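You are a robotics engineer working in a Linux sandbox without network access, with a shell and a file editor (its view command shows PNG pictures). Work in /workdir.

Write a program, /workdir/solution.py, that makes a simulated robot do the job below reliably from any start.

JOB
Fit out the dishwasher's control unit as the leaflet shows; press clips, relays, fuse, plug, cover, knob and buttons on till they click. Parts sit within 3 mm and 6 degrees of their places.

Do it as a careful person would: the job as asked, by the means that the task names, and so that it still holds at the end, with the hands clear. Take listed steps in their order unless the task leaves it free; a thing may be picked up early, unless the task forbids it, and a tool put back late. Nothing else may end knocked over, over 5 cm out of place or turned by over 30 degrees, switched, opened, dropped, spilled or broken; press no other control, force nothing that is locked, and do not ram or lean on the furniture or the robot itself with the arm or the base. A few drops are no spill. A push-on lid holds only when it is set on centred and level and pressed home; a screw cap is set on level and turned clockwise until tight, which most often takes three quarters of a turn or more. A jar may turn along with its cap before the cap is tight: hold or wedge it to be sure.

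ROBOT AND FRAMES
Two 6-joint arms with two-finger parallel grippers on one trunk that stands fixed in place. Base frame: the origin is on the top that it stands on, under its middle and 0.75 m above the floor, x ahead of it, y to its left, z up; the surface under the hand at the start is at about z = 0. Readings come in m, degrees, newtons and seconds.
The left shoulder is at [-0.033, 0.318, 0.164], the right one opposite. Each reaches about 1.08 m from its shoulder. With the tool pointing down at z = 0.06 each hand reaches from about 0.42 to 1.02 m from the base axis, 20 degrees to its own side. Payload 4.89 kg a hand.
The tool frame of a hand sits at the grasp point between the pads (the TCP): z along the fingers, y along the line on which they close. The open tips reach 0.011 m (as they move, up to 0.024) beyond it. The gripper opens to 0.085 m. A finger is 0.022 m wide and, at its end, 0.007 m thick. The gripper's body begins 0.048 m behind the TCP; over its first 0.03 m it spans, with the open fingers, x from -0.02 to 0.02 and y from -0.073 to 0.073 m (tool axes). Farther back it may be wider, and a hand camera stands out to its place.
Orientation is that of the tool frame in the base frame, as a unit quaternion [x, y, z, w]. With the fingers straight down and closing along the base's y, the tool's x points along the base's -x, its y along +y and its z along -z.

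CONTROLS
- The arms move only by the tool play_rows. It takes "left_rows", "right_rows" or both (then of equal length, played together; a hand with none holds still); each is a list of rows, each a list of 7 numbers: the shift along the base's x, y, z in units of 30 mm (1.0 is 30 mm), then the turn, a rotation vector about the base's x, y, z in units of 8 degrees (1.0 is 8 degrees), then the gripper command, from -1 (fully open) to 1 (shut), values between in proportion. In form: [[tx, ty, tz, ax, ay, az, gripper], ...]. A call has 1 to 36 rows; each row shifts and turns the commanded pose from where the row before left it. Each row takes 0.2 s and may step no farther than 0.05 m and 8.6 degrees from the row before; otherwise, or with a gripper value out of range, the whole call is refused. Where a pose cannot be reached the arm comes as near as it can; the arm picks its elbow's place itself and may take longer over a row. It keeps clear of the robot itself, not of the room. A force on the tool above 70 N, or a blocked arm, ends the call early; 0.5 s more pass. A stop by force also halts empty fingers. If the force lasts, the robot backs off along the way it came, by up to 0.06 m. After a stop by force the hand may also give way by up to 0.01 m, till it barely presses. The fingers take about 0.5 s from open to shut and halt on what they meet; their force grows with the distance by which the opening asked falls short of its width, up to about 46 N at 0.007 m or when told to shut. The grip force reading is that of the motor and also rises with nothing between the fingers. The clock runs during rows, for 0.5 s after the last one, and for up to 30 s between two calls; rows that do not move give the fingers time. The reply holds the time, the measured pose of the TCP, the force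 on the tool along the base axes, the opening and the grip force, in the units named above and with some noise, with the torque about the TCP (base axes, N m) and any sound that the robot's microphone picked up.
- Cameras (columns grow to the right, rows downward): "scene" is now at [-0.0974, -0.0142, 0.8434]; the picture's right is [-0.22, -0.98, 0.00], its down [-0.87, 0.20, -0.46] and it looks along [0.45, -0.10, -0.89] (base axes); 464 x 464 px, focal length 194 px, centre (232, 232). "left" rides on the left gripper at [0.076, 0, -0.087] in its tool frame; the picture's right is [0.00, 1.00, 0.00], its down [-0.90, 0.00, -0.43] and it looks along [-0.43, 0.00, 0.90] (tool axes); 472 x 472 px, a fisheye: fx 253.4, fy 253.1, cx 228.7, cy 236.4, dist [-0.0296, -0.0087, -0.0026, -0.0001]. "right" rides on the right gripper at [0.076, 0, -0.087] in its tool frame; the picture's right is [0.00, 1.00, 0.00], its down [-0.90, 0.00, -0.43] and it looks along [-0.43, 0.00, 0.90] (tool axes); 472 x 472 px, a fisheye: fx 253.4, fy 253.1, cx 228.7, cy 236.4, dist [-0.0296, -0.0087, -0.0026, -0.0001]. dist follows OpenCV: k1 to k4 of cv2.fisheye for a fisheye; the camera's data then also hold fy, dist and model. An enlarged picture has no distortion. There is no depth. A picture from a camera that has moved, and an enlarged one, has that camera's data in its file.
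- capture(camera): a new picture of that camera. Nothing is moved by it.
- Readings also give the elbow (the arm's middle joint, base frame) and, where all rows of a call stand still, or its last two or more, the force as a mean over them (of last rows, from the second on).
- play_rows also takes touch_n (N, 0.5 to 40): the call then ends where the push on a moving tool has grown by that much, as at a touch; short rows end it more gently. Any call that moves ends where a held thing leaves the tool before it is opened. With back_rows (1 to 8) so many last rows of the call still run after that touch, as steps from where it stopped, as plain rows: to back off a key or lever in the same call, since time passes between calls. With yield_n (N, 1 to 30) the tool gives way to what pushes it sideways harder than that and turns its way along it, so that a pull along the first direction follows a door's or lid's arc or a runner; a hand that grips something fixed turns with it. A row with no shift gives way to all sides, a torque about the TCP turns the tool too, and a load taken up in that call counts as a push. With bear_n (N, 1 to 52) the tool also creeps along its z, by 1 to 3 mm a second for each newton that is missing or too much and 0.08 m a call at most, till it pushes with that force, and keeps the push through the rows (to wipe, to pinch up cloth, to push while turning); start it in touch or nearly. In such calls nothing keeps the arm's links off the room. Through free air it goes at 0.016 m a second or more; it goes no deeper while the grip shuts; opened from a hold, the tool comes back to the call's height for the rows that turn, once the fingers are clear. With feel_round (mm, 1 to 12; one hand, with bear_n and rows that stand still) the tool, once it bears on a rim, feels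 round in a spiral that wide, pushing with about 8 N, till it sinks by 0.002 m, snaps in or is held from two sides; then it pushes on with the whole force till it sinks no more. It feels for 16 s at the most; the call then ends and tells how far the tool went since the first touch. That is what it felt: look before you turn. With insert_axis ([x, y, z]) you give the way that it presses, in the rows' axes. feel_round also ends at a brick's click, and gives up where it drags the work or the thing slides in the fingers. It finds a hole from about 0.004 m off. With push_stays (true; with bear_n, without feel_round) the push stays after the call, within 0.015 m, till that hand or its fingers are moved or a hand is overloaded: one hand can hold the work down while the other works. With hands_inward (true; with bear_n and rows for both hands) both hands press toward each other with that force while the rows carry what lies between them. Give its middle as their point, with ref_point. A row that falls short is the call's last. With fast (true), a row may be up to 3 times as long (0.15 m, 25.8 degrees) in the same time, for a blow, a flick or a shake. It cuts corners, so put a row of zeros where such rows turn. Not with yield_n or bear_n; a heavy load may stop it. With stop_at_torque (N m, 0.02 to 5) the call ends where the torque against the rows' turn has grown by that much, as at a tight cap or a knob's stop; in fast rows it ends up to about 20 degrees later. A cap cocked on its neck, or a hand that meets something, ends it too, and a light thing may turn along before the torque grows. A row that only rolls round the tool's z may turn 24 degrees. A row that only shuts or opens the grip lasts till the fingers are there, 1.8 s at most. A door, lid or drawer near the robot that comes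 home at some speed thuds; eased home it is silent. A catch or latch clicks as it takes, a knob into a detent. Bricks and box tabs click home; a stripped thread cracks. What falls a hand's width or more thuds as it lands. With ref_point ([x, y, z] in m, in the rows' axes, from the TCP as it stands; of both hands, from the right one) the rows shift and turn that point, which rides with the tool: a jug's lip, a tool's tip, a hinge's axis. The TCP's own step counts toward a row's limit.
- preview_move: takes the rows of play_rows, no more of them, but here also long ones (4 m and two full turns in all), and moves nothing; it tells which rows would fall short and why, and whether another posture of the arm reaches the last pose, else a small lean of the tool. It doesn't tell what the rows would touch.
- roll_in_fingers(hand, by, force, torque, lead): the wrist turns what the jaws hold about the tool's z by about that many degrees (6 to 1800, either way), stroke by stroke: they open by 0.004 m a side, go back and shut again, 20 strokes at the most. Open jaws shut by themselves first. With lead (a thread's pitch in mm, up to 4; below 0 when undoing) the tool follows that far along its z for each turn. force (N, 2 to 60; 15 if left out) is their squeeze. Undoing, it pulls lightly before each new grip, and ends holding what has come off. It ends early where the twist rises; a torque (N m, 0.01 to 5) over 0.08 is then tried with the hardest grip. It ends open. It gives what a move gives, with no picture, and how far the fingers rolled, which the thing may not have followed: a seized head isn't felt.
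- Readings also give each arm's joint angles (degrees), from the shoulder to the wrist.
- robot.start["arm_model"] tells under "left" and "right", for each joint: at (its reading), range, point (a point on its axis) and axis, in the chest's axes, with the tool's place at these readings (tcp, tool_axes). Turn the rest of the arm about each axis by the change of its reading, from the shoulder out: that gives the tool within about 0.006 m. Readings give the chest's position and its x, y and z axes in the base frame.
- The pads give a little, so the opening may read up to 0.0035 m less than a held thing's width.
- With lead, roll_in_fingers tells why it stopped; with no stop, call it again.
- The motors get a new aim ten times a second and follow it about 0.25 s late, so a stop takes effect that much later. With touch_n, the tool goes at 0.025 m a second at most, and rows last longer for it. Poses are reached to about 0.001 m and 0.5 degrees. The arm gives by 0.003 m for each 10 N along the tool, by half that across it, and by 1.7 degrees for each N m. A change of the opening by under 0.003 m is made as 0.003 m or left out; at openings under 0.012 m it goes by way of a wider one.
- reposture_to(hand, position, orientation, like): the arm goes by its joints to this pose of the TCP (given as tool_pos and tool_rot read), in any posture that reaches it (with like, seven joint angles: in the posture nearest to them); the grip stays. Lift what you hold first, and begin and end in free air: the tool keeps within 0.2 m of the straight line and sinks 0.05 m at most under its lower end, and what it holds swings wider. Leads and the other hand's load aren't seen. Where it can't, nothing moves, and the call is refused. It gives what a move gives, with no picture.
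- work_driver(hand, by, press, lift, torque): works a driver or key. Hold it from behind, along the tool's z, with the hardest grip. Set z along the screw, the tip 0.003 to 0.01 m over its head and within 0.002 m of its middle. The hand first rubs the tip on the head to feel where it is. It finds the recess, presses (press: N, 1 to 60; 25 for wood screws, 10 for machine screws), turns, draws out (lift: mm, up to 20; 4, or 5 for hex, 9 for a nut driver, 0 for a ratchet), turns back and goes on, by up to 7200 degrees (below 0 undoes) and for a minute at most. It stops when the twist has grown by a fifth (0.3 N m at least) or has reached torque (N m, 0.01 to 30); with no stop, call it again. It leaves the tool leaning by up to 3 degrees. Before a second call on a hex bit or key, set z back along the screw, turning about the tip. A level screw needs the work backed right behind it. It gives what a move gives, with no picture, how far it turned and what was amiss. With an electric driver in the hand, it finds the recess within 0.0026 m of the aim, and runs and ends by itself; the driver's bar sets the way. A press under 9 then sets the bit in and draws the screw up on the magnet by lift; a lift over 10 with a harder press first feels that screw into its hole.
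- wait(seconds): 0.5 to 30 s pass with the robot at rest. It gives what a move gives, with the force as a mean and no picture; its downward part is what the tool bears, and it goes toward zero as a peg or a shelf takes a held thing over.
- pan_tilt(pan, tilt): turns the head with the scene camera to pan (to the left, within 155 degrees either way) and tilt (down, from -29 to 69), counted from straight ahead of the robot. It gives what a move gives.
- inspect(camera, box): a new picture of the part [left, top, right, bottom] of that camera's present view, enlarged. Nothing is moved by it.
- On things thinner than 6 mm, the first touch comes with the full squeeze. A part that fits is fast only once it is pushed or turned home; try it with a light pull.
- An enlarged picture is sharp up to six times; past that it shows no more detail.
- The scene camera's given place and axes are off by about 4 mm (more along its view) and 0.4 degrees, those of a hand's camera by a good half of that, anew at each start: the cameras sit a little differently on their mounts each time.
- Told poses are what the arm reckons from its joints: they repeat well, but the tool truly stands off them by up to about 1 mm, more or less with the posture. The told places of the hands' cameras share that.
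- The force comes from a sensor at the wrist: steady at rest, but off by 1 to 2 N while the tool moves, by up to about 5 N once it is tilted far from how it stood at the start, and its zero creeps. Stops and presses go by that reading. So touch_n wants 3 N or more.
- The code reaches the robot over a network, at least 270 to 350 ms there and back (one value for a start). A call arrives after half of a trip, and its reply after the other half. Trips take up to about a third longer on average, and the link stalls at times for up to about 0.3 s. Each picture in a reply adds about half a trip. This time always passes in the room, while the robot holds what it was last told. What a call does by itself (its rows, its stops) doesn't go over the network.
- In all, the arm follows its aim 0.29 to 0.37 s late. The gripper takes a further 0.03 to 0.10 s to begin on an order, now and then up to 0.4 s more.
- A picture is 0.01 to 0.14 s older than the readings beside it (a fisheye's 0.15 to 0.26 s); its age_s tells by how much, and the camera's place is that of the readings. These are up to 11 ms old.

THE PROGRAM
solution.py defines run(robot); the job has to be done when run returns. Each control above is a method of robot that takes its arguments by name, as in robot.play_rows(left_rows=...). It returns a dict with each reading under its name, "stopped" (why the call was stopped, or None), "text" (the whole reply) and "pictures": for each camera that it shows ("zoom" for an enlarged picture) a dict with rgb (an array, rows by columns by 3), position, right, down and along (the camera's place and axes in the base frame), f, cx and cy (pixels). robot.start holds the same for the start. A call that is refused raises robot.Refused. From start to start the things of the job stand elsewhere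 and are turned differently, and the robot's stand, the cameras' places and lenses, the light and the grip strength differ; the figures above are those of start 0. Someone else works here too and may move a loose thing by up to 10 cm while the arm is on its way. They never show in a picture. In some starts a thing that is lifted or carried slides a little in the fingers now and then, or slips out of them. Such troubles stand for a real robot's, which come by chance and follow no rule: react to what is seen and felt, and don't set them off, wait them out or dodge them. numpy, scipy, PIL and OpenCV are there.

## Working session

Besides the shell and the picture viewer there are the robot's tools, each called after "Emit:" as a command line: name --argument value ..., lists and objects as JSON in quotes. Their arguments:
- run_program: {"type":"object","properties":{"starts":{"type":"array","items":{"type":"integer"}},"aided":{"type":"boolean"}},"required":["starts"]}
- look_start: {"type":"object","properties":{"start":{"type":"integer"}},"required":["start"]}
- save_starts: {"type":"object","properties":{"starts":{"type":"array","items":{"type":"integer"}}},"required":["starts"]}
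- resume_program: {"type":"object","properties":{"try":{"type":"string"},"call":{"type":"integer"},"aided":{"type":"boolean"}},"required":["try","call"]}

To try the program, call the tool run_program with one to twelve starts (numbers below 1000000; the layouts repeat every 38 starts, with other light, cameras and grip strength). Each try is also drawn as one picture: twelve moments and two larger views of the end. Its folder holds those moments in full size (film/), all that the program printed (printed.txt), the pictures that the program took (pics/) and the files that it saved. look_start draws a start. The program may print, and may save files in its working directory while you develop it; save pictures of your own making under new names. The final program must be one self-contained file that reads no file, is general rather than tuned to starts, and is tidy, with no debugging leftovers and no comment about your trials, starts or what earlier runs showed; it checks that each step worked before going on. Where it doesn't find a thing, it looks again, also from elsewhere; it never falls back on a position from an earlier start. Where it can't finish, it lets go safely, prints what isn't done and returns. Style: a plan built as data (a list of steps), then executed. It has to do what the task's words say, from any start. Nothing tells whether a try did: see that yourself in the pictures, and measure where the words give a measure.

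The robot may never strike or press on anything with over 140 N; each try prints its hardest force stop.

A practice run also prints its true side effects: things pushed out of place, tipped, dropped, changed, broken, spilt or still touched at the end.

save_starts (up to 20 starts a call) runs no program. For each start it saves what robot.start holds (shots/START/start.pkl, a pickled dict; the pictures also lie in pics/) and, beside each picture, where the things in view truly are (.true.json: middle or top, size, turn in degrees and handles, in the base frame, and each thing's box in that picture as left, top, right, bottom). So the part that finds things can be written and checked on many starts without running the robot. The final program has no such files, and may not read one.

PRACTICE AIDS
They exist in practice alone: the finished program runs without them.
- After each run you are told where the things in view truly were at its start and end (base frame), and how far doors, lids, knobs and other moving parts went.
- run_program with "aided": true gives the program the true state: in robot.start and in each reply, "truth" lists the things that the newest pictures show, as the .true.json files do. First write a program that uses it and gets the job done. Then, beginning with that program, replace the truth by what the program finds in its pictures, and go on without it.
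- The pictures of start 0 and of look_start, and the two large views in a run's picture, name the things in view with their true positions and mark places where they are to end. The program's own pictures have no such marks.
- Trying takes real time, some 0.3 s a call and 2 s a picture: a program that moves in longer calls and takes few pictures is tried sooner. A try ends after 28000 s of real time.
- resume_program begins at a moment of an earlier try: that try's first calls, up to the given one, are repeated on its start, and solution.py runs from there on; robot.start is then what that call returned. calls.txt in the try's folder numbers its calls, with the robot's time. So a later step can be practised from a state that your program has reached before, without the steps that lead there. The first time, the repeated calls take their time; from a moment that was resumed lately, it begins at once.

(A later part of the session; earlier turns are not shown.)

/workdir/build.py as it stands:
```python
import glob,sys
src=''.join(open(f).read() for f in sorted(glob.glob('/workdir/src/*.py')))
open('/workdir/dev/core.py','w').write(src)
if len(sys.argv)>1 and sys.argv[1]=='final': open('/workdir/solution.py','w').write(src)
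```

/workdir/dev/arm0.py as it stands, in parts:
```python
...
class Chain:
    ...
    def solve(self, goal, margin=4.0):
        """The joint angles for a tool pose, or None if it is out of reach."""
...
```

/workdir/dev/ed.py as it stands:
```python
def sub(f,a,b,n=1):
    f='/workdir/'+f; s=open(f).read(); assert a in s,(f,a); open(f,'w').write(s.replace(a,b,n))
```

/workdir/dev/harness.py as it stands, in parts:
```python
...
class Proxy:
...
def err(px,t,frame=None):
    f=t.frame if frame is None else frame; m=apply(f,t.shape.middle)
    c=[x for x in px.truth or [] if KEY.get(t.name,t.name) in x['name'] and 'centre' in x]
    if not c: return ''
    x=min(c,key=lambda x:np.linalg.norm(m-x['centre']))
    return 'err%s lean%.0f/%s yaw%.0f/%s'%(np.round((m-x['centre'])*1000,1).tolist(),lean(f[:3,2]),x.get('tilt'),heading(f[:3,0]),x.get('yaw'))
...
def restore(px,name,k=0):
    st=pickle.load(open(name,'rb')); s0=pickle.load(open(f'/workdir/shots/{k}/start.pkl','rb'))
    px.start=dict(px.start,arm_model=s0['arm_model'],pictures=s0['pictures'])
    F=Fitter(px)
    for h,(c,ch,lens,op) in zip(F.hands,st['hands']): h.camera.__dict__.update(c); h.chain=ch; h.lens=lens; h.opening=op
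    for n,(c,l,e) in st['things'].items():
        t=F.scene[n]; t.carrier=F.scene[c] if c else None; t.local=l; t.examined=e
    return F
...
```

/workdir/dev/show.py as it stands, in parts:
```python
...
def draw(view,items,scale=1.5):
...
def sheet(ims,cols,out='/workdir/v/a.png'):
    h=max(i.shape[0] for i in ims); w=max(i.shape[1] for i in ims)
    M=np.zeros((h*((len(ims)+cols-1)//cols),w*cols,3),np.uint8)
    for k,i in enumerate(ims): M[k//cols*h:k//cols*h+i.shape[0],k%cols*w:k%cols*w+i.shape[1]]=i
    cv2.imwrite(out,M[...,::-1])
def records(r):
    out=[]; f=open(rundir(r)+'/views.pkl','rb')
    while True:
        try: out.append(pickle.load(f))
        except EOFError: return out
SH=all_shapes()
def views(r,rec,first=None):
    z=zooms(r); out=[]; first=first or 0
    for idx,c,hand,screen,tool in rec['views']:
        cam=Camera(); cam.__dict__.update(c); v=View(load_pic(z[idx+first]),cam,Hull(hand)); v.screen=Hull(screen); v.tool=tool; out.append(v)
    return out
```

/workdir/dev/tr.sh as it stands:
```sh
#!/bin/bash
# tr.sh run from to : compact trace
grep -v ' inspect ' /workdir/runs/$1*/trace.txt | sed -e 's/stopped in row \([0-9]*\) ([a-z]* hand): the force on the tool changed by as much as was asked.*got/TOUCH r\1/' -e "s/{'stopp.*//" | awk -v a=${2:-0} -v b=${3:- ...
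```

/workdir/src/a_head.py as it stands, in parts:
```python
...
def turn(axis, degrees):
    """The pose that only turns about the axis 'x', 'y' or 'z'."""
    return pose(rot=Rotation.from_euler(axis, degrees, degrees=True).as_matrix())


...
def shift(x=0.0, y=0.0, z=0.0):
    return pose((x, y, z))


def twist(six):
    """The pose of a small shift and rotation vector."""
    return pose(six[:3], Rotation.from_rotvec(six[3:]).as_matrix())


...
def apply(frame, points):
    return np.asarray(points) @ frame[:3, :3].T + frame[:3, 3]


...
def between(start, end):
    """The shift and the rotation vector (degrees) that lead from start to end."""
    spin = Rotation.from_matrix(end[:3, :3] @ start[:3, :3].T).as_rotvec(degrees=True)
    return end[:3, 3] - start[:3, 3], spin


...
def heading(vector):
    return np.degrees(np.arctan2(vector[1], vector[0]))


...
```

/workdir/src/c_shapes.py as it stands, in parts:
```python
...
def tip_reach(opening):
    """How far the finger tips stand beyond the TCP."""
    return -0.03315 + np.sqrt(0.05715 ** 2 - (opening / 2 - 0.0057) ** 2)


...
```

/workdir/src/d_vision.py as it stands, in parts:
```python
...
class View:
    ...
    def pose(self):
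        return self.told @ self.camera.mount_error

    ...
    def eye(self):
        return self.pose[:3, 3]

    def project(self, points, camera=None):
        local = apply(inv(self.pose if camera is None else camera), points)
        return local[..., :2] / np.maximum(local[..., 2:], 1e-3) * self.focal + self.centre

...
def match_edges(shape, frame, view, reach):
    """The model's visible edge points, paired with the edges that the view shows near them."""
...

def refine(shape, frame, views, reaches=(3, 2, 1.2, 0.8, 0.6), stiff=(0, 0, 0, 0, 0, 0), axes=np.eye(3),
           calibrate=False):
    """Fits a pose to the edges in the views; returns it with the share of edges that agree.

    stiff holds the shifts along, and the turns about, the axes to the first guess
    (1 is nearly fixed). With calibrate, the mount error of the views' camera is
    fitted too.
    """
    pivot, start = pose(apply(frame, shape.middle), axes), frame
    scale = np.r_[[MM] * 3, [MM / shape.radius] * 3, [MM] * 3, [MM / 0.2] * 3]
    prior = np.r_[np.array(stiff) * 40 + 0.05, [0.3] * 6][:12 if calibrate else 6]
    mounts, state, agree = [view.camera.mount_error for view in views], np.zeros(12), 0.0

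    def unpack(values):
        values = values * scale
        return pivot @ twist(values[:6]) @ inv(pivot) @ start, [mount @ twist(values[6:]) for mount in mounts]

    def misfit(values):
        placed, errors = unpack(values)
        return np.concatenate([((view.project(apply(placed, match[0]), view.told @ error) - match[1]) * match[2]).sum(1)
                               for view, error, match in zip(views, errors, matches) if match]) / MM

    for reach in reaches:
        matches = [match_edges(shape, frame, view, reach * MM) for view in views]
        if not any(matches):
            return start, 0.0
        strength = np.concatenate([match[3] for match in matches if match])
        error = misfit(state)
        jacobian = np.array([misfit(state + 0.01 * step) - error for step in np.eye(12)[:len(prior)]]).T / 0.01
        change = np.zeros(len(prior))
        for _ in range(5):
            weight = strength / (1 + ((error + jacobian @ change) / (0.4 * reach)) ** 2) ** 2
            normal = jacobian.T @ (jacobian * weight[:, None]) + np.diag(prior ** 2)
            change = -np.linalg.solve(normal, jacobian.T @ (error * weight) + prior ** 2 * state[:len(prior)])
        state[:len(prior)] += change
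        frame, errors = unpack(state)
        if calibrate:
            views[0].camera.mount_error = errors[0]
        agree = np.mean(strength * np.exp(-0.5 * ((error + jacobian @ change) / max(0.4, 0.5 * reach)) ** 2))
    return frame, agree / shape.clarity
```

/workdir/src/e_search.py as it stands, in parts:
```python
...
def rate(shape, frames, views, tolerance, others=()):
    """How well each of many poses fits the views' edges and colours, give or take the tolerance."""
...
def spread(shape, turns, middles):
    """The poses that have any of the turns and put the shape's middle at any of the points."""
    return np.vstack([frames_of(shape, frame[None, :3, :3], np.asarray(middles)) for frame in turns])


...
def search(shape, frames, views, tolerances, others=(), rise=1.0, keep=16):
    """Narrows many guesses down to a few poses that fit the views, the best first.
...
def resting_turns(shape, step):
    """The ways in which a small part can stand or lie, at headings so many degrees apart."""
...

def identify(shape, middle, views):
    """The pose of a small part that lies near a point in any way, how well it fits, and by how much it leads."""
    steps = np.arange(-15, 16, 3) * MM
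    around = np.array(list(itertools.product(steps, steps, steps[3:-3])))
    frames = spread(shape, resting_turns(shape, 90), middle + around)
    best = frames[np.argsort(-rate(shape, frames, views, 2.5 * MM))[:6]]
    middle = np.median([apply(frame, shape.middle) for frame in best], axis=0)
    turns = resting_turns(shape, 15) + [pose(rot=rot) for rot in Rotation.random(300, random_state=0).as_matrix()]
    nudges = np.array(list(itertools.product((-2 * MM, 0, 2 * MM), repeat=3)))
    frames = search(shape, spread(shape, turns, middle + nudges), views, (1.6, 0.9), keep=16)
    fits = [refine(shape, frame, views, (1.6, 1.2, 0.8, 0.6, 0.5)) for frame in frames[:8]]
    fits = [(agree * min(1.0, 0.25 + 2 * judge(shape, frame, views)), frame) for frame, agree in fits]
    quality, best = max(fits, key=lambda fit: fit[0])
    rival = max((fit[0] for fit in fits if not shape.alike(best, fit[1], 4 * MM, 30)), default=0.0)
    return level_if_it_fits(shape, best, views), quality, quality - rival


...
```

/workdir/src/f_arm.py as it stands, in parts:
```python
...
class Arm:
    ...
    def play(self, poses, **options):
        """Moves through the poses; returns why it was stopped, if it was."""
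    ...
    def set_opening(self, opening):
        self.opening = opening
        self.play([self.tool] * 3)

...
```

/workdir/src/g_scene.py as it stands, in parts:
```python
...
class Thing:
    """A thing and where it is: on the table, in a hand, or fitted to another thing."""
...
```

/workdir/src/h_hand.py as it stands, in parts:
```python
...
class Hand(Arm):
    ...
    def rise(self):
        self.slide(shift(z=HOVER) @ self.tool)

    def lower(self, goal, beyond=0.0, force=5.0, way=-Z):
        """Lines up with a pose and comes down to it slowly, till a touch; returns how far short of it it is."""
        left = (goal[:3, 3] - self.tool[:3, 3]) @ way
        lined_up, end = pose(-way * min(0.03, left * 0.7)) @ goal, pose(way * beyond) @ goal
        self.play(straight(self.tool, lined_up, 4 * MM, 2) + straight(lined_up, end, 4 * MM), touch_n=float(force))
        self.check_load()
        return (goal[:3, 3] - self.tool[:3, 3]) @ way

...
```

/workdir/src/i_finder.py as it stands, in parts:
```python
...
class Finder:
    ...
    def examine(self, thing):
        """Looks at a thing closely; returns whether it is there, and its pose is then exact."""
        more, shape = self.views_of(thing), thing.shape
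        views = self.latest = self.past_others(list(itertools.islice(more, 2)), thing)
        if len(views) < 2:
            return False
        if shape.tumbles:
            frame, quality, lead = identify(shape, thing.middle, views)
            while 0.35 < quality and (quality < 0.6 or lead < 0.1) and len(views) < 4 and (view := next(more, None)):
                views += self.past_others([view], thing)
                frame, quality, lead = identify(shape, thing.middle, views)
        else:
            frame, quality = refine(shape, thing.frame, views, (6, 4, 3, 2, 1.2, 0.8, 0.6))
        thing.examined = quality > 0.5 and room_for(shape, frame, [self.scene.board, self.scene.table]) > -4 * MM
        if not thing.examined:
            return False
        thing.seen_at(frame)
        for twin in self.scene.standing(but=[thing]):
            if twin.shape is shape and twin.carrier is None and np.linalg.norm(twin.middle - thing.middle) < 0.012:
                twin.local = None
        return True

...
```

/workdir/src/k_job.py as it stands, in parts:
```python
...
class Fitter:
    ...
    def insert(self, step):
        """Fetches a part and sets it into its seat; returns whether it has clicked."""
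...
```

Emit:
resume_program --try "016_start0" --call 211 --aided false

```text
start 0: the program ran to its end; ended at 462 s after 59 calls; force stops 0; side effects: none; picture: runs/019_start0/film.png
truly, at the start (base frame, m): control housing middle [0.268, -0.12, 0.028], turned -90.0 degrees; circuit card middle [0.263, 0.145, 0.044], turned 93.0 degrees; white clip middle [0.356, -0.372, 0.016], turned 59.0 degrees; white clip middle [0.434, -0.37, 0.007], turned -37.0 degrees; blue relay middle [0.413, 0.189, 0.018], turned 73.0 degrees; blue relay middle [0.469, -0.082, 0.009], turned -68.0 degrees; orange relay middle [0.452, -0.188, 0.011], turned 105.0 degrees; fuse middle [0.471, -0.008, 0.007], turned 65.0 degrees; coding plug middle [0.385, -0.128, 0.023], turned -90.0 degrees; control cover middle [0.268, -0.375, 0.036], turned -90.0 degrees; program knob middle [0.385, -0.21, 0.019], turned -90.0 degrees; green button middle [0.385, -0.28, 0.017], turned -90.0 degrees; red button middle [0.452, -0.312, 0.008], turned -47.0 degrees; teal napkin middle [0.42, -0.605, 0.019], its own corners [[0.491, -0.613, 0.002], [0.465, -0.687, 0.001], [0.424, -0.636, 0.049], [0.442, -0.522, 0.001]], 26% lying open; control unit leaflet middle [0.62, -0.128, 0.133], turned -88.0 degrees; control unit parts board middle [0.31, -0.13, 0.009], turned -90.0 degrees
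truly, at the end (base frame, m): control housing middle [0.269, -0.121, 0.028], turned -91.0 degrees; circuit card middle [0.268, -0.137, 0.051], turned -91.0 degrees; white clip middle [0.226, -0.063, 0.035], turned 65.0 degrees; white clip middle [0.311, -0.212, 0.034], turned -38.0 degrees; blue relay middle [0.414, 0.19, 0.018], turned 73.0 degrees; blue relay middle [0.301, -0.079, 0.045], turned -90.0 degrees; orange relay middle [0.452, -0.188, 0.011], turned 105.0 degrees; fuse middle [0.471, -0.008, 0.007], turned 65.0 degrees; coding plug middle [0.386, -0.127, 0.023], turned -90.0 degrees; control cover middle [0.269, -0.374, 0.036], turned -90.0 degrees; program knob middle [0.386, -0.209, 0.019], turned -90.0 degrees; green button middle [0.386, -0.279, 0.017], turned -90.0 degrees; red button middle [0.452, -0.312, 0.008], turned -47.0 degrees; control unit parts board middle [0.311, -0.129, 0.009], turned -90.0 degrees; control unit leaflet middle [0.62, -0.128, 0.133], turned -88.0 degrees; green shorts middle [0.502, 0.379, 0.031], its own corners (two of the hem, then the upper outer ends) [[0.542, 0.425, 0.001], [0.436, 0.406, 0.001], [0.424, 0.394, 0.034], [0.499, 0.484, 0.002]], the middle of its top edge [0.422, 0.344, 0.057], 22% lying open
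(-4, 0.5) [-4.5  0.8  6.2] [-0.1  0.1 -0. ] [-1.2 -1.1  6.1] [0.0, 0.0, 0.02] 
(-3, 0.5) [-2.8  1.   6.3] [-0.1  0.1 -0. ] [-1.4 -1.5  6.1] [0.05, 0.0, 0.01] 
(-2, 0.5) [-1.2  0.8  5.1] [ 0.  -0.2 -0.2] [ 1.4 -1.7  8. ] [-0.09, -0.07, -0.02] 
(-1, 0.5) [-1.2  0.4  5.1] [0.1 0.2 0. ] [-1.2 -0.9  6.1] [-0.01, -0.01, 0.0] 
(0, 0.5) [0.5 1.3 5.2] [-0.2 -0.2 -0. ] [-2.1 -1.3  6.3] [-0.01, -0.02, 0.0] 
(1, 0.5) [0.9 0.3 5.1] [0.2 0.3 0. ] [-1.5 -1.2  7.4] [0.01, 0.01, 0.0] 
(2, 0.5) [2.  1.  5.7] [ 0.2 -0.2  0. ] [-2.2 -2.4  8.4] [0.04, 0.0, 0.02] 
(3, 0.5) [2.6 0.4 5.2] [0.1 0.4 0. ] [-5.4  0.1  7. ] [-0.04, 0.14, 0.01] 
(4, 0.5) [5.  0.8 5.2] [-0.1  0.1 -0. ] [-1.9 -1.1  8.4] [-0.09, 0.02, 0.0] 
(0, -3) [ 0.  -2.8  5.1] [-0.1 -0.2 -0. ] [ 1.2 -2.   8. ] [-0.06, -0.04, 0.01] 
(0, -2) [-0.1 -1.8  5.2] [0.1 0.2 0. ] [-0.9 -0.8  5.6] [-0.06, 0.02, 0.0] 
(0, -1) [ 0.8 -1.1  5.4] [-0.1 -0.2 -0. ] [-2.1 -1.8  8.3] [-0.02, 0.03, 0.0] 
(0, 1.5) [-0.2  1.3  6.3] [0.2 0.2 0.1] [-1.2 -1.1  6. ] [-0.02, 0.04, 0.01] 
(0, 2.5) [0.2 2.4 6.2] [-0.   0.2  0.1] [-1.1 -1.1  6.1] [0.0, 0.04, 0.02] 
(0, 3.5) [-0.5  3.2  6.5] [-0.1 -0.1 -0.3] [-0.9 -1.5  5.6] [0.04, 0.06, 0.01] 
(0, 0.5) [-0.1  0.6  6.1] [ 0.1 -0.1  0.2] [-1.3 -1.   6. ] [-0.03, 0.03, 0.03] 
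30 [0.6 0.8 6.2] [ 0.3  0.2 -0.2] [-5.4 -5.9 27.8] [0.04, 0.23, 0.08] 
wait [0.7 0.8 6.2] [ 0.3  0.2 -0.2] [-5.  -5.2 27.6] [0.04, 0.21, 0.08] 
40 [1.1 0.9 6.1] [ 0.6  0.1 -0.2] [-7.7 -5.3 38.1] [0.15, 0.27, 0.09] 
wait [1.1 0.9 5.9] [ 0.7  0.1 -0.2] [-7.6 -5.1 38.3] [0.13, 0.26, 0.07] 
45 [1.4 1.  5.7] [ 0.7 -0.1 -0.2] [-6.1 -7.2 43.3] [0.12, 0.2, 0.06] 
wait [1.5 1.1 5.7] [ 0.7 -0.1 -0.2] [-6.3 -7.  43.2] [0.16, 0.16, 0.07] 
52 [ 1.5 -0.9  0.6] [ 0.3 -0.2 -0.2] [ -8.8 -16.9  48.4] [0.04, 0.2, 0.1] 
wait [ 1.8 -1.  -0.1] [ 0.  -0.2 -0.2] [ -8.1 -15.4  46.7] [-0.06, 0.27, 0.05] 
2 [ 1.  -0.1  0.2] [-0.2 -0.3 -0.2] [ 1.8 -4.1  3.1] [-0.06, -0.08, 0.03]
```

```bash
cd /workdir && tail -3 runs/018_start0/calls.txt; cat > solution.py <<'EOF'
import sys; sys.path.insert(0,'/workdir/dev')
from harness import *
def run(robot):
    px=Proxy(robot)
    F=restore(px,'/workdir/runs/016_start0/s4.pkl')
    h=F.hands[0]; h.opening=0
    g=h.tool.copy(); g[:3,3]=[.2997,-.0785,.0556+tip_reach(0)]
    def p(tag): print(tag,np.round((h.tool[:3,3]-g[:3,3])*1000,1),np.round(between(g,h.tool)[1],1),h.force,h.reply['right_ft_torque'],h.reply.get('heard') or '')
    h.set_opening(0)
    h.lower(g,force=3); p('touch')
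    for f in (5,10,15,20,25,30,35,40,45,52):
        h.play([h.tool]*4,bear_n=f); p(f)
    h.play([h.tool]*4,bear_n=2); p(2)
    h.rise()
EOF
```

```text
243 407.5 s play_rows
244 409.3 s play_rows
245 411.3 s play_rows
```

Emit:
resume_program --try "018_start0" --call 245 --aided false

```text
start 0: the program ran to its end; ended at 438 s after 14 calls; force stops 0; side effects: none; picture: runs/020_start0/film.png
truly, at the start (base frame, m): control housing middle [0.268, -0.12, 0.028], turned -90.0 degrees; circuit card middle [0.263, 0.145, 0.044], turned 93.0 degrees; white clip middle [0.356, -0.372, 0.016], turned 59.0 degrees; white clip middle [0.434, -0.37, 0.007], turned -37.0 degrees; blue relay middle [0.413, 0.189, 0.018], turned 73.0 degrees; blue relay middle [0.469, -0.082, 0.009], turned -68.0 degrees; orange relay middle [0.452, -0.188, 0.011], turned 105.0 degrees; fuse middle [0.471, -0.008, 0.007], turned 65.0 degrees; coding plug middle [0.385, -0.128, 0.023], turned -90.0 degrees; control cover middle [0.268, -0.375, 0.036], turned -90.0 degrees; program knob middle [0.385, -0.21, 0.019], turned -90.0 degrees; green button middle [0.385, -0.28, 0.017], turned -90.0 degrees; red button middle [0.452, -0.312, 0.008], turned -47.0 degrees; teal napkin middle [0.42, -0.605, 0.019], its own corners [[0.491, -0.613, 0.002], [0.465, -0.687, 0.001], [0.424, -0.636, 0.049], [0.442, -0.522, 0.001]], 26% lying open; control unit leaflet middle [0.62, -0.128, 0.133], turned -88.0 degrees; control unit parts board middle [0.31, -0.13, 0.009], turned -90.0 degrees
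truly, at the end (base frame, m): control housing middle [0.269, -0.119, 0.028], turned -90.0 degrees; circuit card middle [0.268, -0.136, 0.051], turned -90.0 degrees; white clip middle [0.225, -0.062, 0.035], turned 66.0 degrees; white clip middle [0.313, -0.21, 0.034], turned -37.0 degrees; blue relay middle [0.414, 0.189, 0.018], turned 73.0 degrees; blue relay middle [0.3, -0.078, 0.041], turned -90.0 degrees; orange relay middle [0.452, -0.188, 0.011], turned 105.0 degrees; fuse middle [0.471, -0.008, 0.007], turned 65.0 degrees; coding plug middle [0.385, -0.128, 0.023], turned -90.0 degrees; control cover middle [0.268, -0.375, 0.036], turned -90.0 degrees; program knob middle [0.385, -0.21, 0.019], turned -90.0 degrees; green button middle [0.385, -0.28, 0.017], turned -90.0 degrees; red button middle [0.452, -0.312, 0.008], turned -47.0 degrees; control unit parts board middle [0.31, -0.13, 0.009], turned -90.0 degrees; control unit leaflet middle [0.62, -0.128, 0.133], turned -88.0 degrees; green shorts middle [0.502, 0.379, 0.031], its own corners (two of the hem, then the upper outer ends) [[0.542, 0.425, 0.001], [0.436, 0.406, 0.001], [0.424, 0.394, 0.034], [0.499, 0.484, 0.002]], the middle of its top edge [0.422, 0.344, 0.057], 22% lying open
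touch [0.1 0.  4. ] [0. 0. 0.] [-0.5  0.1  0.9] [-0.02, -0.07, 0.0] 
5 [0.1 0.  4. ] [0. 0. 0.] [-1.3 -1.   6.1] [-0.02, -0.01, 0.0] 
10 [0.2 0.  4. ] [0. 0. 0.] [-1.8 -1.7  8.7] [-0.02, 0.02, 0.0] 
15 [0.3 0.  3.9] [0. 0. 0.] [-3.6 -3.2 16.9] [-0.06, 0.07, -0.01] 
20 [0.5 0.1 3.9] [0. 0. 0.] [-4.  -3.8 19.7] [-0.03, 0.09, -0.02] 
25 [0.6 0.1 3.9] [0.2 0.  0. ] [-5.2 -4.5 25.1] [-0.07, 0.1, -0.01] 
30 [0.9 0.  3.6] [0.2 0.  0. ] [-6.1 -5.6 30.6] [-0.06, 0.14, -0.02] 
35 [0.9 0.2 3.5] [ 0.2 -0.2 -0.2] [-4.8 -7.  35.4] [-0.06, 0.11, -0.04] 
40 [0.9 0.3 3.5] [ 0.2 -0.2 -0.2] [-5.5 -7.9 40.5] [-0.09, 0.12, -0.06] 
45 [ 1.4  0.7 -0.4] [ 0.  -0.3 -0. ] [-5.8 -4.9 43.5] [-0.18, 0.13, -0.01] snap
52 [ 1.5  0.8 -0.5] [ 0.  -0.3 -0. ] [-7.  -5.7 50.3] [-0.25, 0.14, 0.0] 
2 [ 0.5  0.4 -0.2] [0. 0. 0.] [0.9 1.  3.5] [-0.03, -0.05, 0.01]
```

```bash
cd /workdir
cat > /tmp/s1.py <<'EOF'
import sys; sys.path.insert(0,'/workdir/dev')
from show import *
R=records('016')
ims=[]
true=R[22]['res'][0]
for i in (20,21,22):
    r=R[i]
    for v in views('016',r,1):
        f,a=refine(SH[r['name']],true,[v],(3,2,1.2,.8,.6),stiff=(0,0,1,1,1,0))
        print(i,np.round(v.tool[:3,3]*1000),round(heading(v.tool[:3,0])),np.round(f[:3,3]*1000,1),round(a,2))
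        ims.append(draw(v,[(SH[r['name']],true)],.8))
sheet(ims,4)
print(R[20]['views'][0][1]['mount_error'][:3,3]*1000, between(np.eye(4),R[20]['views'][0][1]['mount_error'])[1])
print(R[7]['views'][0][1]['mount_error'][:3,3]*1000, between(np.eye(4),R[7]['views'][0][1]['mount_error'])[1])
EOF
python /tmp/s1.py; grep calib runs/010_start0/printed.txt; bash dev/tr.sh 010 10 66 | grep -v preview | cut -c1-100
```

```text
20 [252. 136.  99.] -180 [162.7 190.1   1.2] 0.9
20 [141. 133.  98.] 135 [162.4 191.6   1.2] 0.89
20 [218. 165.  98.] 90 [163.  191.1   1.2] 0.93
21 [257. 134.  96.] 180 [162.5 190.1   1.2] 0.9
21 [145. 133.  95.] 135 [162.1 191.4   1.2] 0.89
22 [254. 134. 100.] 180 [162.7 190.1   1.2] 0.9
22 [142. 132. 100.] 135 [161.9 191.6   1.2] 0.9
[ 0.32 -0.34 -3.69] [ 0.04  0.03 -0.04]
[0.57 1.88 3.17] [0.08 0.13 0.04]
[38] calib left 0.73 [ 0.32 -0.34 -3.69] [ 0.04  0.03 -0.04]
[66] calib right 0.81 [0.57 1.88 3.17] [0.08 0.13 0.04]
12 t18.6 r n16  p[399.9, -609.2, 319.6] f[0.2, 0.1, -0.1] g85.2  
14 t22.7 l n14  p[379.2, 250.2, 320.4] f[0.5, 0.8, 1.3] g85.2  
18 t27.0 l n10  p[380.3, 29.5, 320.1] f[0.4, 0.7, 0.6] g85.2  
22 t41.4 l n10  p[279.5, 56.4, 135.2] f[0.3, 0.4, 0.7] g85.2  
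25 t45.8 l n13  p[279.6, 232.6, 135.8] f[0.3, 0.7, -1.1] g85.2  
28 t49.6 l n10  p[324.1, 104.3, 148.3] f[-0.4, 0.5, -0.8] g85.2  
31 t53.4 l n10  p[247.6, 184.1, 164.0] f[1.3, -0.4, 1.0] g85.2  
34 t58.4 l n16  p[306.3, 145.2, 163.8] f[0.5, 0.5, -0.4] g85.2  
37 t65.0 l n24  p[306.7, 143.5, 163.8] f[0.5, -0.2, 0.4] g85.2  
# calib left 0.73 [ 0.32 -0.34 -3.69] [ 0.04  0.03 -0.04]
40 t71.2 l n19  p[399.5, 609.1, 320.2] f[-0.3, -0.2, 0.9] g85.2  
42 t74.9 r n12  p[281.2, -464.7, 132.9] f[0.2, -0.1, 0.7] g85.2  
45 t79.9 r n16  p[280.5, -287.5, 132.0] f[0.2, -0.8, -0.7] g85.2  
48 t83.7 r n10  p[326.2, -417.1, 145.0] f[-1.4, -0.1, -0.3] g85.2  
59 t90.1 r n10  p[233.8, -336.3, 219.1] f[0.8, 0.0, 0.2] g85.2  
62 t95.2 r n16  p[307.5, -375.1, 159.9] f[-0.1, -0.3, 0.0] g85.2  
65 t102.8 r n29  p[307.5, -376.9, 160.2] f[0.0, -0.7, 0.0] g85.2  
# calib right 0.81 [0.57 1.88 3.17] [0.08 0.13 0.04]
# board err[-1.1, 0.3, -0.5] lean0/0 yaw-90/-90.0
# leaflet err[1.8, -6.6, -0.5] lean0/0 yaw-88/-88.0
# housing err[-0.6, 0.2, -1.4] lean0/0 yaw-90/-90.0
# card err[-1.5, -0.5, -0.0] lean0/0 yaw93/93.0
# cover err[-0.4, 0.0, -0.3] lean1/0 yaw-90/-90.0
# first clip err[-0.2, -0.3, -0.1] lean3/0 yaw1/59.0
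# second clip err[1.0, -1.1, 0.8] lean23/0 yaw-2/-37.0
# first blue relay err[-3.9, -1.4, -1.0] lean80/90 yaw116/-68.0
# second blue relay err[-1.8, 0.8, 5.2] lean85/90 yaw71/73.0
# orange relay err[-2.2, -0.3, -0.2] lean95/90 yaw107/105.0
# fuse err[-3.6, 1.4, 2.4] lean84/90 yaw63/65.0
# plug err[-0.6, 0.5, 1.3] lean2/0 yaw91/-90.0
# knob err[1.3, -0.7, -1.5] lean10/0 yaw4/-90.0
# green button err[-0.7, 0.4, -1.9] lean5/0 yaw8/-90.0
# red button err[0.2, -0.3, -0.4] lean4/180 yaw2/-47.0
# saved s0
```

View /workdir/v/a.png

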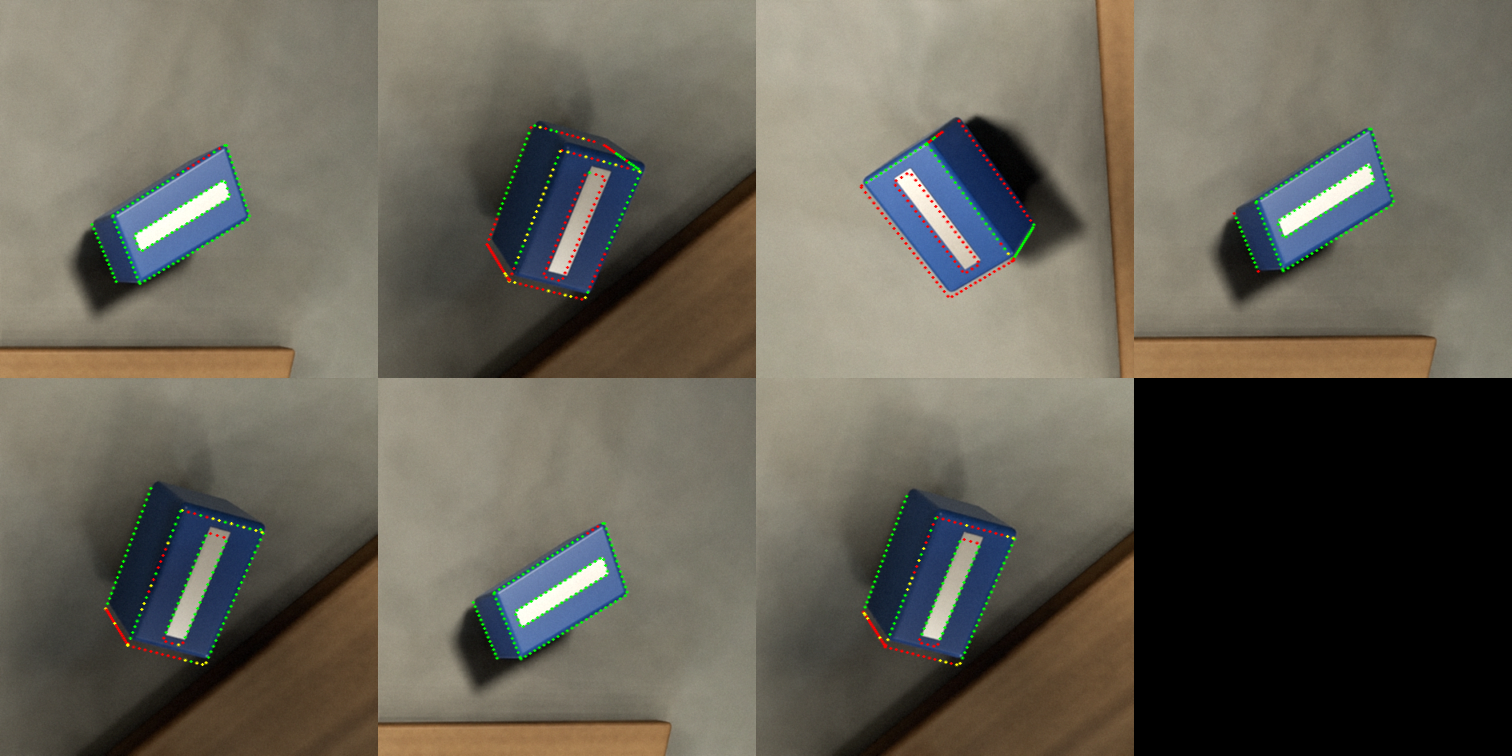

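```bash
cd /workdir && sed -i 's/h.play(\[h.tool\]\*4,bear_n=f); p(f)/h.play([h.tool]*5,bear_n=f,yield_n=2); p(f)/; s/for f in (5,10,15,20,25,30,35,40,45,52)/for f in (10,20,30,35,40,45,52)/' solution.py && python - <<'EOF'
import sys; sys.path.insert(0,'/workdir/dev')
from ed import sub
sub('solution.py',"    h.play([h.tool]*4,bear_n=2); p(2)","    h.play([shift(z=-.003)@h.tool]*4); p('more')\n    h.play([h.tool]*4,bear_n=2); p(2)")
s=open('/workdir/src/d_vision.py').read()
a=s.index('def refine('); 
new='''def refine(shape, frame, views, reaches=(3, 2, 1.2, 0.8, 0.6), stiff=(0, 0, 0, 0, 0, 0), axes=np.eye(3),
           calibrate=False):
    """Fits a pose to the edges in the views; returns it with the share of edges that agree.

    stiff holds the shifts along, and the turns about, the axes to the first guess
    (1 is nearly fixed). With calibrate, the mount error of the views' camera is
    fitted too. Each view may also lie a little aside, since an arm knows its place only so well.
    """
    pivot, start = pose(apply(frame, shape.middle), axes), frame
    scale = np.r_[[MM] * 3, [MM / shape.radius] * 3, [MM] * 3, [MM / 0.2] * 3, [MM] * 2 * len(views)]
    prior = np.r_[np.array(stiff) * 40 + 0.05, [0.3] * 6, [4.0] * 2 * len(views)]
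    free = np.flatnonzero([True] * 6 + [calibrate] * 6 + [len(views) > 1] * 2 * len(views))
    mounts, state, agree = [view.camera.mount_error for view in views], np.zeros(len(prior)), 0.0

    def unpack(values):
        """The thing's pose as each view's camera, where it is told to be, sees it."""
        values = values * scale
        placed = pivot @ twist(values[:6]) @ inv(pivot) @ start
        cameras = [view.told @ mount @ twist(values[6:12]) @ shift(*aside)
                   for view, mount, aside in zip(views, mounts, values[12:].reshape(-1, 2))]
        return placed, [view.pose @ inv(camera) @ placed for view, camera in zip(views, cameras)]

    def misfit(values):
        return np.concatenate([((view.project(apply(seen, match[0])) - match[1]) * match[2]).sum(1)
                               for view, seen, match in zip(views, unpack(values)[1], matches) if match]) / MM

    for reach in reaches:
        matches = [match_edges(shape, seen, view, reach * MM) for view, seen in zip(views, unpack(state)[1])]
        if not any(matches):
            return start, 0.0
        strength = np.concatenate([match[3] for match in matches if match])
        error = misfit(state)
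        jacobian = np.array([misfit(state + 0.01 * step) - error for step in np.eye(len(state))[free]]).T / 0.01
        change = np.zeros(len(free))
        for _ in range(5):
            weight = strength / (1 + ((error + jacobian @ change) / (0.4 * reach)) ** 2) ** 2
            normal = jacobian.T @ (jacobian * weight[:, None]) + np.diag(prior[free] ** 2)
            change = -np.linalg.solve(normal, jacobian.T @ (error * weight) + (prior ** 2 * state)[free])
        state[free] += change
        agree = np.mean(strength * np.exp(-0.5 * ((error + jacobian @ change) / max(0.4, 0.5 * reach)) ** 2))
    if calibrate:
        views[0].camera.mount_error = mounts[0] @ twist((state * scale)[6:12])
    return unpack(state)[0], agree / shape.clarity
'''
open('/workdir/src/d_vision.py','w').write(s[:a]+new)
sub('src/d_vision.py','''    def project(self, points, camera=None):
        local = apply(inv(self.pose if camera is None else camera), points)''','''    def project(self, points):
        local = apply(inv(self.pose), points)''')
EOF
cp dev/core.py /tmp/core_old.py; python build.py; cat > /tmp/s2.py <<'EOF'
import sys; sys.path.insert(0,'/workdir/dev')
from show import *
import harness
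class P: pass
R=records('016')
for i,r in enumerate(R):
    if i in (0,4,7,10,16,19,20,21,22,29,30,31,35,39,43,5,14,23,27,28):
        vs=views('016',r,1); sh=SH[r['name']]; t=time.process_time()
        o=identify(sh,r['prior'],vs) if r['kind']=='identify' else refine(sh,r['prior'],vs,(6,4,3,2,1.2,.8,.6))
        p=P(); p.truth=r['truth']; th=Thing(r['name'],sh,o[0])
        print(i,r['name'],np.round(r['res'][1:],2),'->',np.round(o[1:],2),harness.err(p,th),'%.1fs'%(time.process_time()-t))
EOF
python /tmp/s2.py
```

```text
0 first clip [0.92 0.92] -> [0.93 0.93] err[-0.3, -0.1, 0.1] lean0/0 yaw1/-37.0 1.2s
4 first clip [0.9 0.9] -> [0.92 0.92] err[-0.5, 0.1, -0.2] lean0/0 yaw-43/-37.0 1.2s
5 card [0.79] -> [0.8] err[-0.6, -0.2, -0.6] lean0/0 yaw-90/-90.0 0.3s
7 first blue relay [0.92 0.52] -> [0.93 0.47] err[-0.4, -0.1, -1.0] lean90/90 yaw112/-68.0 2.0s
10 first blue relay [0.92 0.46] -> [0.93 0.43] err[-0.1, -0.5, -0.2] lean0/0 yaw90/-90.0 1.8s
14 card [0.8] -> [0.8] err[-0.5, 0.3, -0.8] lean0/0 yaw-90/-90.0 0.4s
16 first blue relay [0.82 0.27] -> [0.86 0.3 ] err[-1.8, -0.2, -0.3] lean90/90 yaw73/73.0 2.1s
19 first blue relay [0.72 0.08] -> [0.71 0.24] err[-0.5, 0.4, -0.7] lean0/0 yaw121/120.0 1.7s
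20 first blue relay [0.43 0.12] -> [0.44 0.03] err[6.3, -3.6, -8.1] lean27/0 yaw118/120.0 3.0s
21 first blue relay [0.35 0.  ] -> [0.35 0.  ] err[6.4, -1.2, -15.2] lean114/0 yaw111/120.0 2.1s
22 first blue relay [0.77 0.42] -> [0.84 0.49] err[-1.2, 0.2, -0.7] lean0/0 yaw120/120.0 1.9s
23 card [0.8] -> [0.81] err[-0.4, 0.3, -0.8] lean0/0 yaw-90/-90.0 0.4s
27 card [0.37] -> [0.36] err[-5.9, -0.5, 2.0] lean4/0 yaw-89/-89.0 0.4s
28 card [0.81] -> [0.81] err[-0.7, -0.3, -0.7] lean0/0 yaw-89/-89.0 0.4s
29 first blue relay [0.3 0. ] -> [0.32 0.01] err[15.8, -1.6, -2.6] lean98/0 yaw94/121.0 1.9s
30 first blue relay [0.33 0.  ] -> [0.35 0.01] err[15.5, 0.4, -3.2] lean90/0 yaw92/121.0 1.9s
31 first blue relay [0.73 0.22] -> [0.81 0.29] err[-0.8, 1.0, -0.4] lean0/0 yaw121/121.0 1.7s
35 first blue relay [0.19 0.02] -> [0.19 0.02] err[-14.7, -1.8, -5.1] lean156/0 yaw127/125.0 2.2s
39 first blue relay [0.21 0.04] -> [0.21 0.01] err[-14.8, 0.0, -9.8] lean155/0 yaw-54/125.0 2.3s
43 first blue relay [0.77 0.39] -> [0.87 0.45] err[-1.1, 0.6, -0.8] lean0/0 yaw126/125.0 1.9s
```

Emit:
resume_program --try "018_start0" --call 245 --aided false

```text
start 0: the program ran to its end; ended at 436 s after 12 calls; force stops 0; side effects: none; picture: runs/021_start0/film.png
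truly, at the start (base frame, m): control housing middle [0.268, -0.12, 0.028], turned -90.0 degrees; circuit card middle [0.263, 0.145, 0.044], turned 93.0 degrees; white clip middle [0.356, -0.372, 0.016], turned 59.0 degrees; white clip middle [0.434, -0.37, 0.007], turned -37.0 degrees; blue relay middle [0.413, 0.189, 0.018], turned 73.0 degrees; blue relay middle [0.469, -0.082, 0.009], turned -68.0 degrees; orange relay middle [0.452, -0.188, 0.011], turned 105.0 degrees; fuse middle [0.471, -0.008, 0.007], turned 65.0 degrees; coding plug middle [0.385, -0.128, 0.023], turned -90.0 degrees; control cover middle [0.268, -0.375, 0.036], turned -90.0 degrees; program knob middle [0.385, -0.21, 0.019], turned -90.0 degrees; green button middle [0.385, -0.28, 0.017], turned -90.0 degrees; red button middle [0.452, -0.312, 0.008], turned -47.0 degrees; teal napkin middle [0.42, -0.605, 0.019], its own corners [[0.491, -0.613, 0.002], [0.465, -0.687, 0.001], [0.424, -0.636, 0.049], [0.442, -0.522, 0.001]], 26% lying open; control unit leaflet middle [0.62, -0.128, 0.133], turned -88.0 degrees; control unit parts board middle [0.31, -0.13, 0.009], turned -90.0 degrees
truly, at the end (base frame, m): control housing middle [0.268, -0.12, 0.028], turned -90.0 degrees; circuit card middle [0.268, -0.137, 0.051], turned -90.0 degrees; white clip middle [0.225, -0.062, 0.035], turned 66.0 degrees; white clip middle [0.312, -0.21, 0.034], turned -37.0 degrees; blue relay middle [0.414, 0.189, 0.018], turned 73.0 degrees; blue relay middle [0.3, -0.079, 0.041], turned -90.0 degrees; orange relay middle [0.452, -0.188, 0.011], turned 105.0 degrees; fuse middle [0.471, -0.008, 0.007], turned 65.0 degrees; coding plug middle [0.385, -0.128, 0.023], turned -90.0 degrees; control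 cover middle [0.268, -0.375, 0.036], turned -90.0 degrees; program knob middle [0.385, -0.21, 0.019], turned -90.0 degrees; green button middle [0.385, -0.28, 0.017], turned -90.0 degrees; red button middle [0.452, -0.312, 0.008], turned -47.0 degrees; control unit parts board middle [0.31, -0.13, 0.009], turned -90.0 degrees; control unit leaflet middle [0.62, -0.128, 0.133], turned -88.0 degrees; green shorts middle [0.502, 0.379, 0.031], its own corners (two of the hem, then the upper outer ends) [[0.542, 0.425, 0.001], [0.436, 0.406, 0.001], [0.424, 0.394, 0.034], [0.499, 0.484, 0.002]], the middle of its top edge [0.422, 0.344, 0.057], 22% lying open
touch [0.5 0.  4. ] [0. 0. 0.] [-0.1 -0.2  0.8] [0.05, -0.04, 0.0] 
10 [0.4 0.  4. ] [ 0.  -0.2 -0. ] [ 0.9 -2.2  8.5] [-0.01, -0.02, 0.0] 
20 [ 0.4 -0.1  3.9] [ 0.2 -0.2  0. ] [-1.7 -4.5 22.4] [-0.05, 0.01, 0.01] 
30 [ 0.5 -0.7  3.6] [ 0.6 -0.2  0. ] [-1.9 -1.4 29.2] [0.19, 0.0, -0.01] 
35 [ 0.4 -0.5 -0.3] [ 0.2 -0.5 -0. ] [-0.2 -0.1 33.6] [-0.11, 0.06, 0.0] snap
40 [ 0.6 -0.4 -0.4] [ 0.1 -0.2 -0. ] [-1.5 -1.7 39.3] [-0.09, 0.05, 0.0] 
45 [ 0.5 -0.4 -0.4] [ 0.2 -0.5 -0. ] [ 0.6 -0.2 43.8] [-0.12, 0.01, 0.0] 
52 [ 0.6 -0.2 -0.5] [-0.2 -0.2 -0. ] [-0.5 -1.6 52. ] [-0.03, 0.02, 0.01] 
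more [ 0.7 -0.2 -0.5] [-0.2 -0.2 -0. ] [-2.4 -3.2 60.1] [-0.07, 0.06, 0.01] 
2 [-1.3 -1.6 -0.3] [-0.3  0.3 -0.2] [2.2 1.1 4.5] [0.08, -0.07, 0.0]
```

```bash
cd /workdir; cat > /tmp/s3.py <<'EOF'
import sys; sys.path.insert(0,'/workdir/dev')
from show import *
R=records('016')
ims=[]
for i,j in ((21,22),(29,31),(35,43),(20,22)):
    r=R[i]; vs=views('016',r,1); sh=SH[r['name']]; true=refine(sh,R[j]['res'][0],vs)[0]
    m=apply(true,sh.middle); print(i,'prior off',np.round((r['prior']-m)*1000,1))
    steps = np.arange(-15, 16, 3) * MM
    around = np.array(list(itertools.product(steps, steps, steps[3:-3])))
    frames = spread(sh, resting_turns(sh, 90), r['prior'] + around)
    sc=rate(sh, frames, vs, 2.5 * MM); best = frames[np.argsort(-sc)[:6]]
    print(np.round([(apply(f,sh.middle)-m)*1000 for f in best]).tolist(),np.sort(sc)[::-1][:6],[rate(sh,true[None],vs,t*MM) for t in (2.5,1.6,.9)])
    for v in vs[:2]:
        s=v.signs; ims.append(np.uint8(np.dstack([s[...,list(COLOURS).index('blue')],np.linalg.norm(s[...,-2:],axis=2),s[...,0]])*255)[::1,::1])
sheet([cv2.resize(i,None,fx=.7,fy=.7,interpolation=cv2.INTER_AREA) for i in ims],4)
EOF
python /tmp/s3.py
```

```text
21 prior off [ 3.6 -1.8 -4.2]
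[[13.0, -2.0, -10.0], [4.0, -2.0, -10.0], [13.0, 1.0, -10.0], [1.0, 1.0, -10.0], [13.0, -2.0, -7.0], [1.0, 1.0, -7.0]] [0.52 0.52 0.52 0.52 0.52 0.52] [array([0.75]), array([0.74]), array([0.66])]
29 prior off [ 3.7 -2.6 -3.8]
[[19.0, -3.0, -7.0], [19.0, -3.0, -10.0], [16.0, 0.0, 2.0], [19.0, -3.0, -4.0], [16.0, 0.0, -1.0], [16.0, -3.0, -4.0]] [0.53 0.53 0.52 0.52 0.52 0.52] [array([0.73]), array([0.75]), array([0.7])]
35 prior off [-0.8  0.1 -1.7]
[[-13.0, -3.0, 4.0], [-16.0, 0.0, -5.0], [-16.0, 0.0, -2.0], [-13.0, -3.0, 1.0], [-16.0, 0.0, -8.0], [-16.0, 0.0, 1.0]] [0.47 0.46 0.46 0.46 0.46 0.45] [array([0.75]), array([0.74]), array([0.68])]
20 prior off [-0.6 -0.3 -1.8]
[[14.0, -0.0, -8.0], [5.0, -0.0, -5.0], [5.0, -0.0, -8.0], [5.0, -0.0, -2.0], [14.0, -0.0, -5.0], [14.0, 3.0, -8.0]] [0.51 0.5  0.5  0.5  0.49 0.49] [array([0.78]), array([0.77]), array([0.69])]
```

View /workdir/v/a.png

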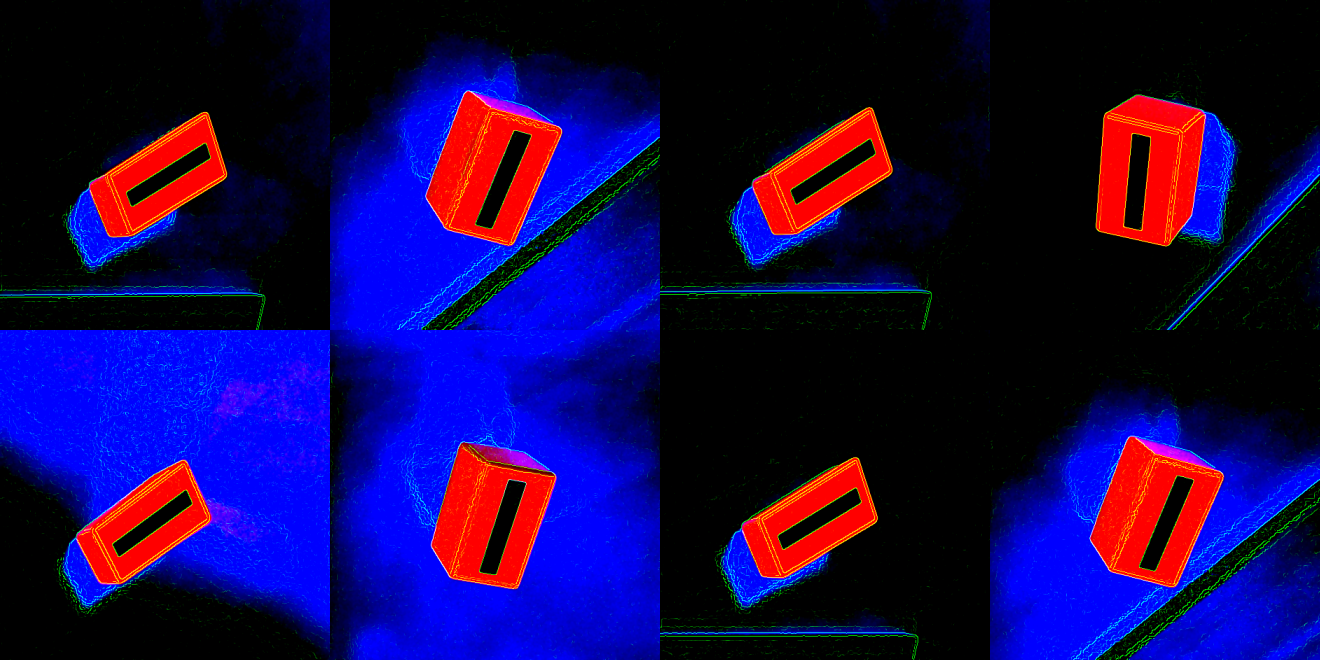

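```bash
cd /workdir && python - <<'EOF'
import sys; sys.path.insert(0,'/workdir/dev')
from ed import sub
sub('src/e_search.py','''def identify(shape, middle, views):
    """The pose of a small part that lies near a point in any way, how well it fits, and by how much it leads."""
    steps = np.arange(-15, 16, 3) * MM
    around = np.array(list(itertools.product(steps, steps, steps[3:-3])))
    frames = spread(shape, resting_turns(shape, 90), middle + around)
    best = frames[np.argsort(-rate(shape, frames, views, 2.5 * MM))[:6]]
    middle = np.median([apply(frame, shape.middle) for frame in best], axis=0)
''','''def identify(shape, guess, views):
    """The pose of a small part that lies near a guess in any way, how well it fits, and by how much it leads."""
    steps = np.arange(-16, 17, 4) * MM
    around = np.array(list(itertools.product(steps, steps, steps[2:-2])))
    rough = spread(shape, resting_turns(shape, 20), apply(guess, shape.middle) + around)
    rough = rough[np.argsort(-rate(shape, rough, views, 2.5 * MM))[:200]]
    middle = np.median([apply(frame, shape.middle) for frame in rough[:6]], axis=0)
''')
sub('src/e_search.py','''    frames = search(shape, spread(shape, turns, middle + nudges), views, (1.6, 0.9), keep=16)
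    fits = [refine(shape, frame, views, (1.6, 1.2, 0.8, 0.6, 0.5)) for frame in frames[:8]]
''','''    frames = search(shape, np.vstack([rough, spread(shape, turns, middle + nudges)]), views, (1.6, 1.0), keep=16)
    fits = [refine(shape, frame, views, (2, 1.6, 1.2, 0.8, 0.6, 0.5)) for frame in [*frames[:8], guess]]
''')
sub('src/i_finder.py','identify(shape, thing.middle, views)','identify(shape, thing.frame, views)',2)
sub('/../tmp/s2.py',"identify(sh,r['prior'],vs)","identify(sh,pose(r['prior']-sh.middle)@turn('z',40),vs)")
sub('/../tmp/s2.py',"(0,4,7,10,16,19,20,21,22,29,30,31,35,39,43,5,14,23,27,28)","(0,4,7,10,16,19,20,21,22,29,30,31,34,35,36,39,40,43)")
EOF
python build.py; python /tmp/s2.py
```

```text
0 first clip [0.92 0.92] -> [0.93 0.93] err[-0.3, -0.1, 0.1] lean0/0 yaw-41/-37.0 1.5s
4 first clip [0.9 0.9] -> [0.92 0.92] err[-0.5, 0.1, -0.2] lean0/0 yaw159/-37.0 1.5s
7 first blue relay [0.92 0.52] -> [0.93 0.71] err[-0.4, -0.1, -1.0] lean90/90 yaw-68/-68.0 2.2s
10 first blue relay [0.92 0.46] -> [0.93 0.36] err[-0.1, -0.5, -0.2] lean0/0 yaw-90/-90.0 2.0s
16 first blue relay [0.82 0.27] -> [0.86 0.31] err[-1.8, -0.2, -0.3] lean90/90 yaw73/73.0 2.3s
19 first blue relay [0.72 0.08] -> [0.72 0.11] err[-2.4, 0.7, 2.7] lean0/0 yaw121/120.0 1.9s
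20 first blue relay [0.43 0.12] -> [0.75 0.24] err[-1.0, -0.4, 0.8] lean0/0 yaw120/120.0 2.8s
21 first blue relay [0.35 0.  ] -> [0.81 0.2 ] err[-1.3, 0.0, -0.2] lean0/0 yaw120/120.0 1.7s
22 first blue relay [0.77 0.42] -> [0.85 0.27] err[-1.2, 0.2, -0.7] lean0/0 yaw121/120.0 1.7s
29 first blue relay [0.3 0. ] -> [0.94 0.49] err[-0.9, 0.3, 0.0] lean0/0 yaw121/121.0 2.0s
30 first blue relay [0.33 0.  ] -> [0.94 0.51] err[-0.8, 0.2, 0.0] lean0/0 yaw121/121.0 2.0s
31 first blue relay [0.73 0.22] -> [0.8  0.21] err[-0.8, 1.0, -0.4] lean0/0 yaw-59/121.0 2.0s
34 first blue relay [0.1 0. ] -> [0.09 0.  ] err[73.7, -56.1, -0.6] lean90/0 yaw-90/125.0 2.2s
35 first blue relay [0.19 0.02] -> [0.74 0.1 ] err[-0.8, 0.8, -1.0] lean2/0 yaw-54/125.0 1.9s
36 first blue relay [0.22 0.02] -> [0.28 0.02] err[126.7, -504.7, -23.7] lean169/1 yaw127/-89.0 2.4s
39 first blue relay [0.21 0.04] -> [0.8  0.53] err[-0.9, 0.6, -0.9] lean0/0 yaw126/125.0 2.0s
40 first blue relay [0.13 0.01] -> [0.38 0.21] err[-4.4, 4.7, 1.4] lean90/0 yaw114/125.0 2.2s
43 first blue relay [0.77 0.39] -> [0.87 0.35] err[-1.1, 0.6, -0.8] lean0/0 yaw126/125.0 1.8s
```

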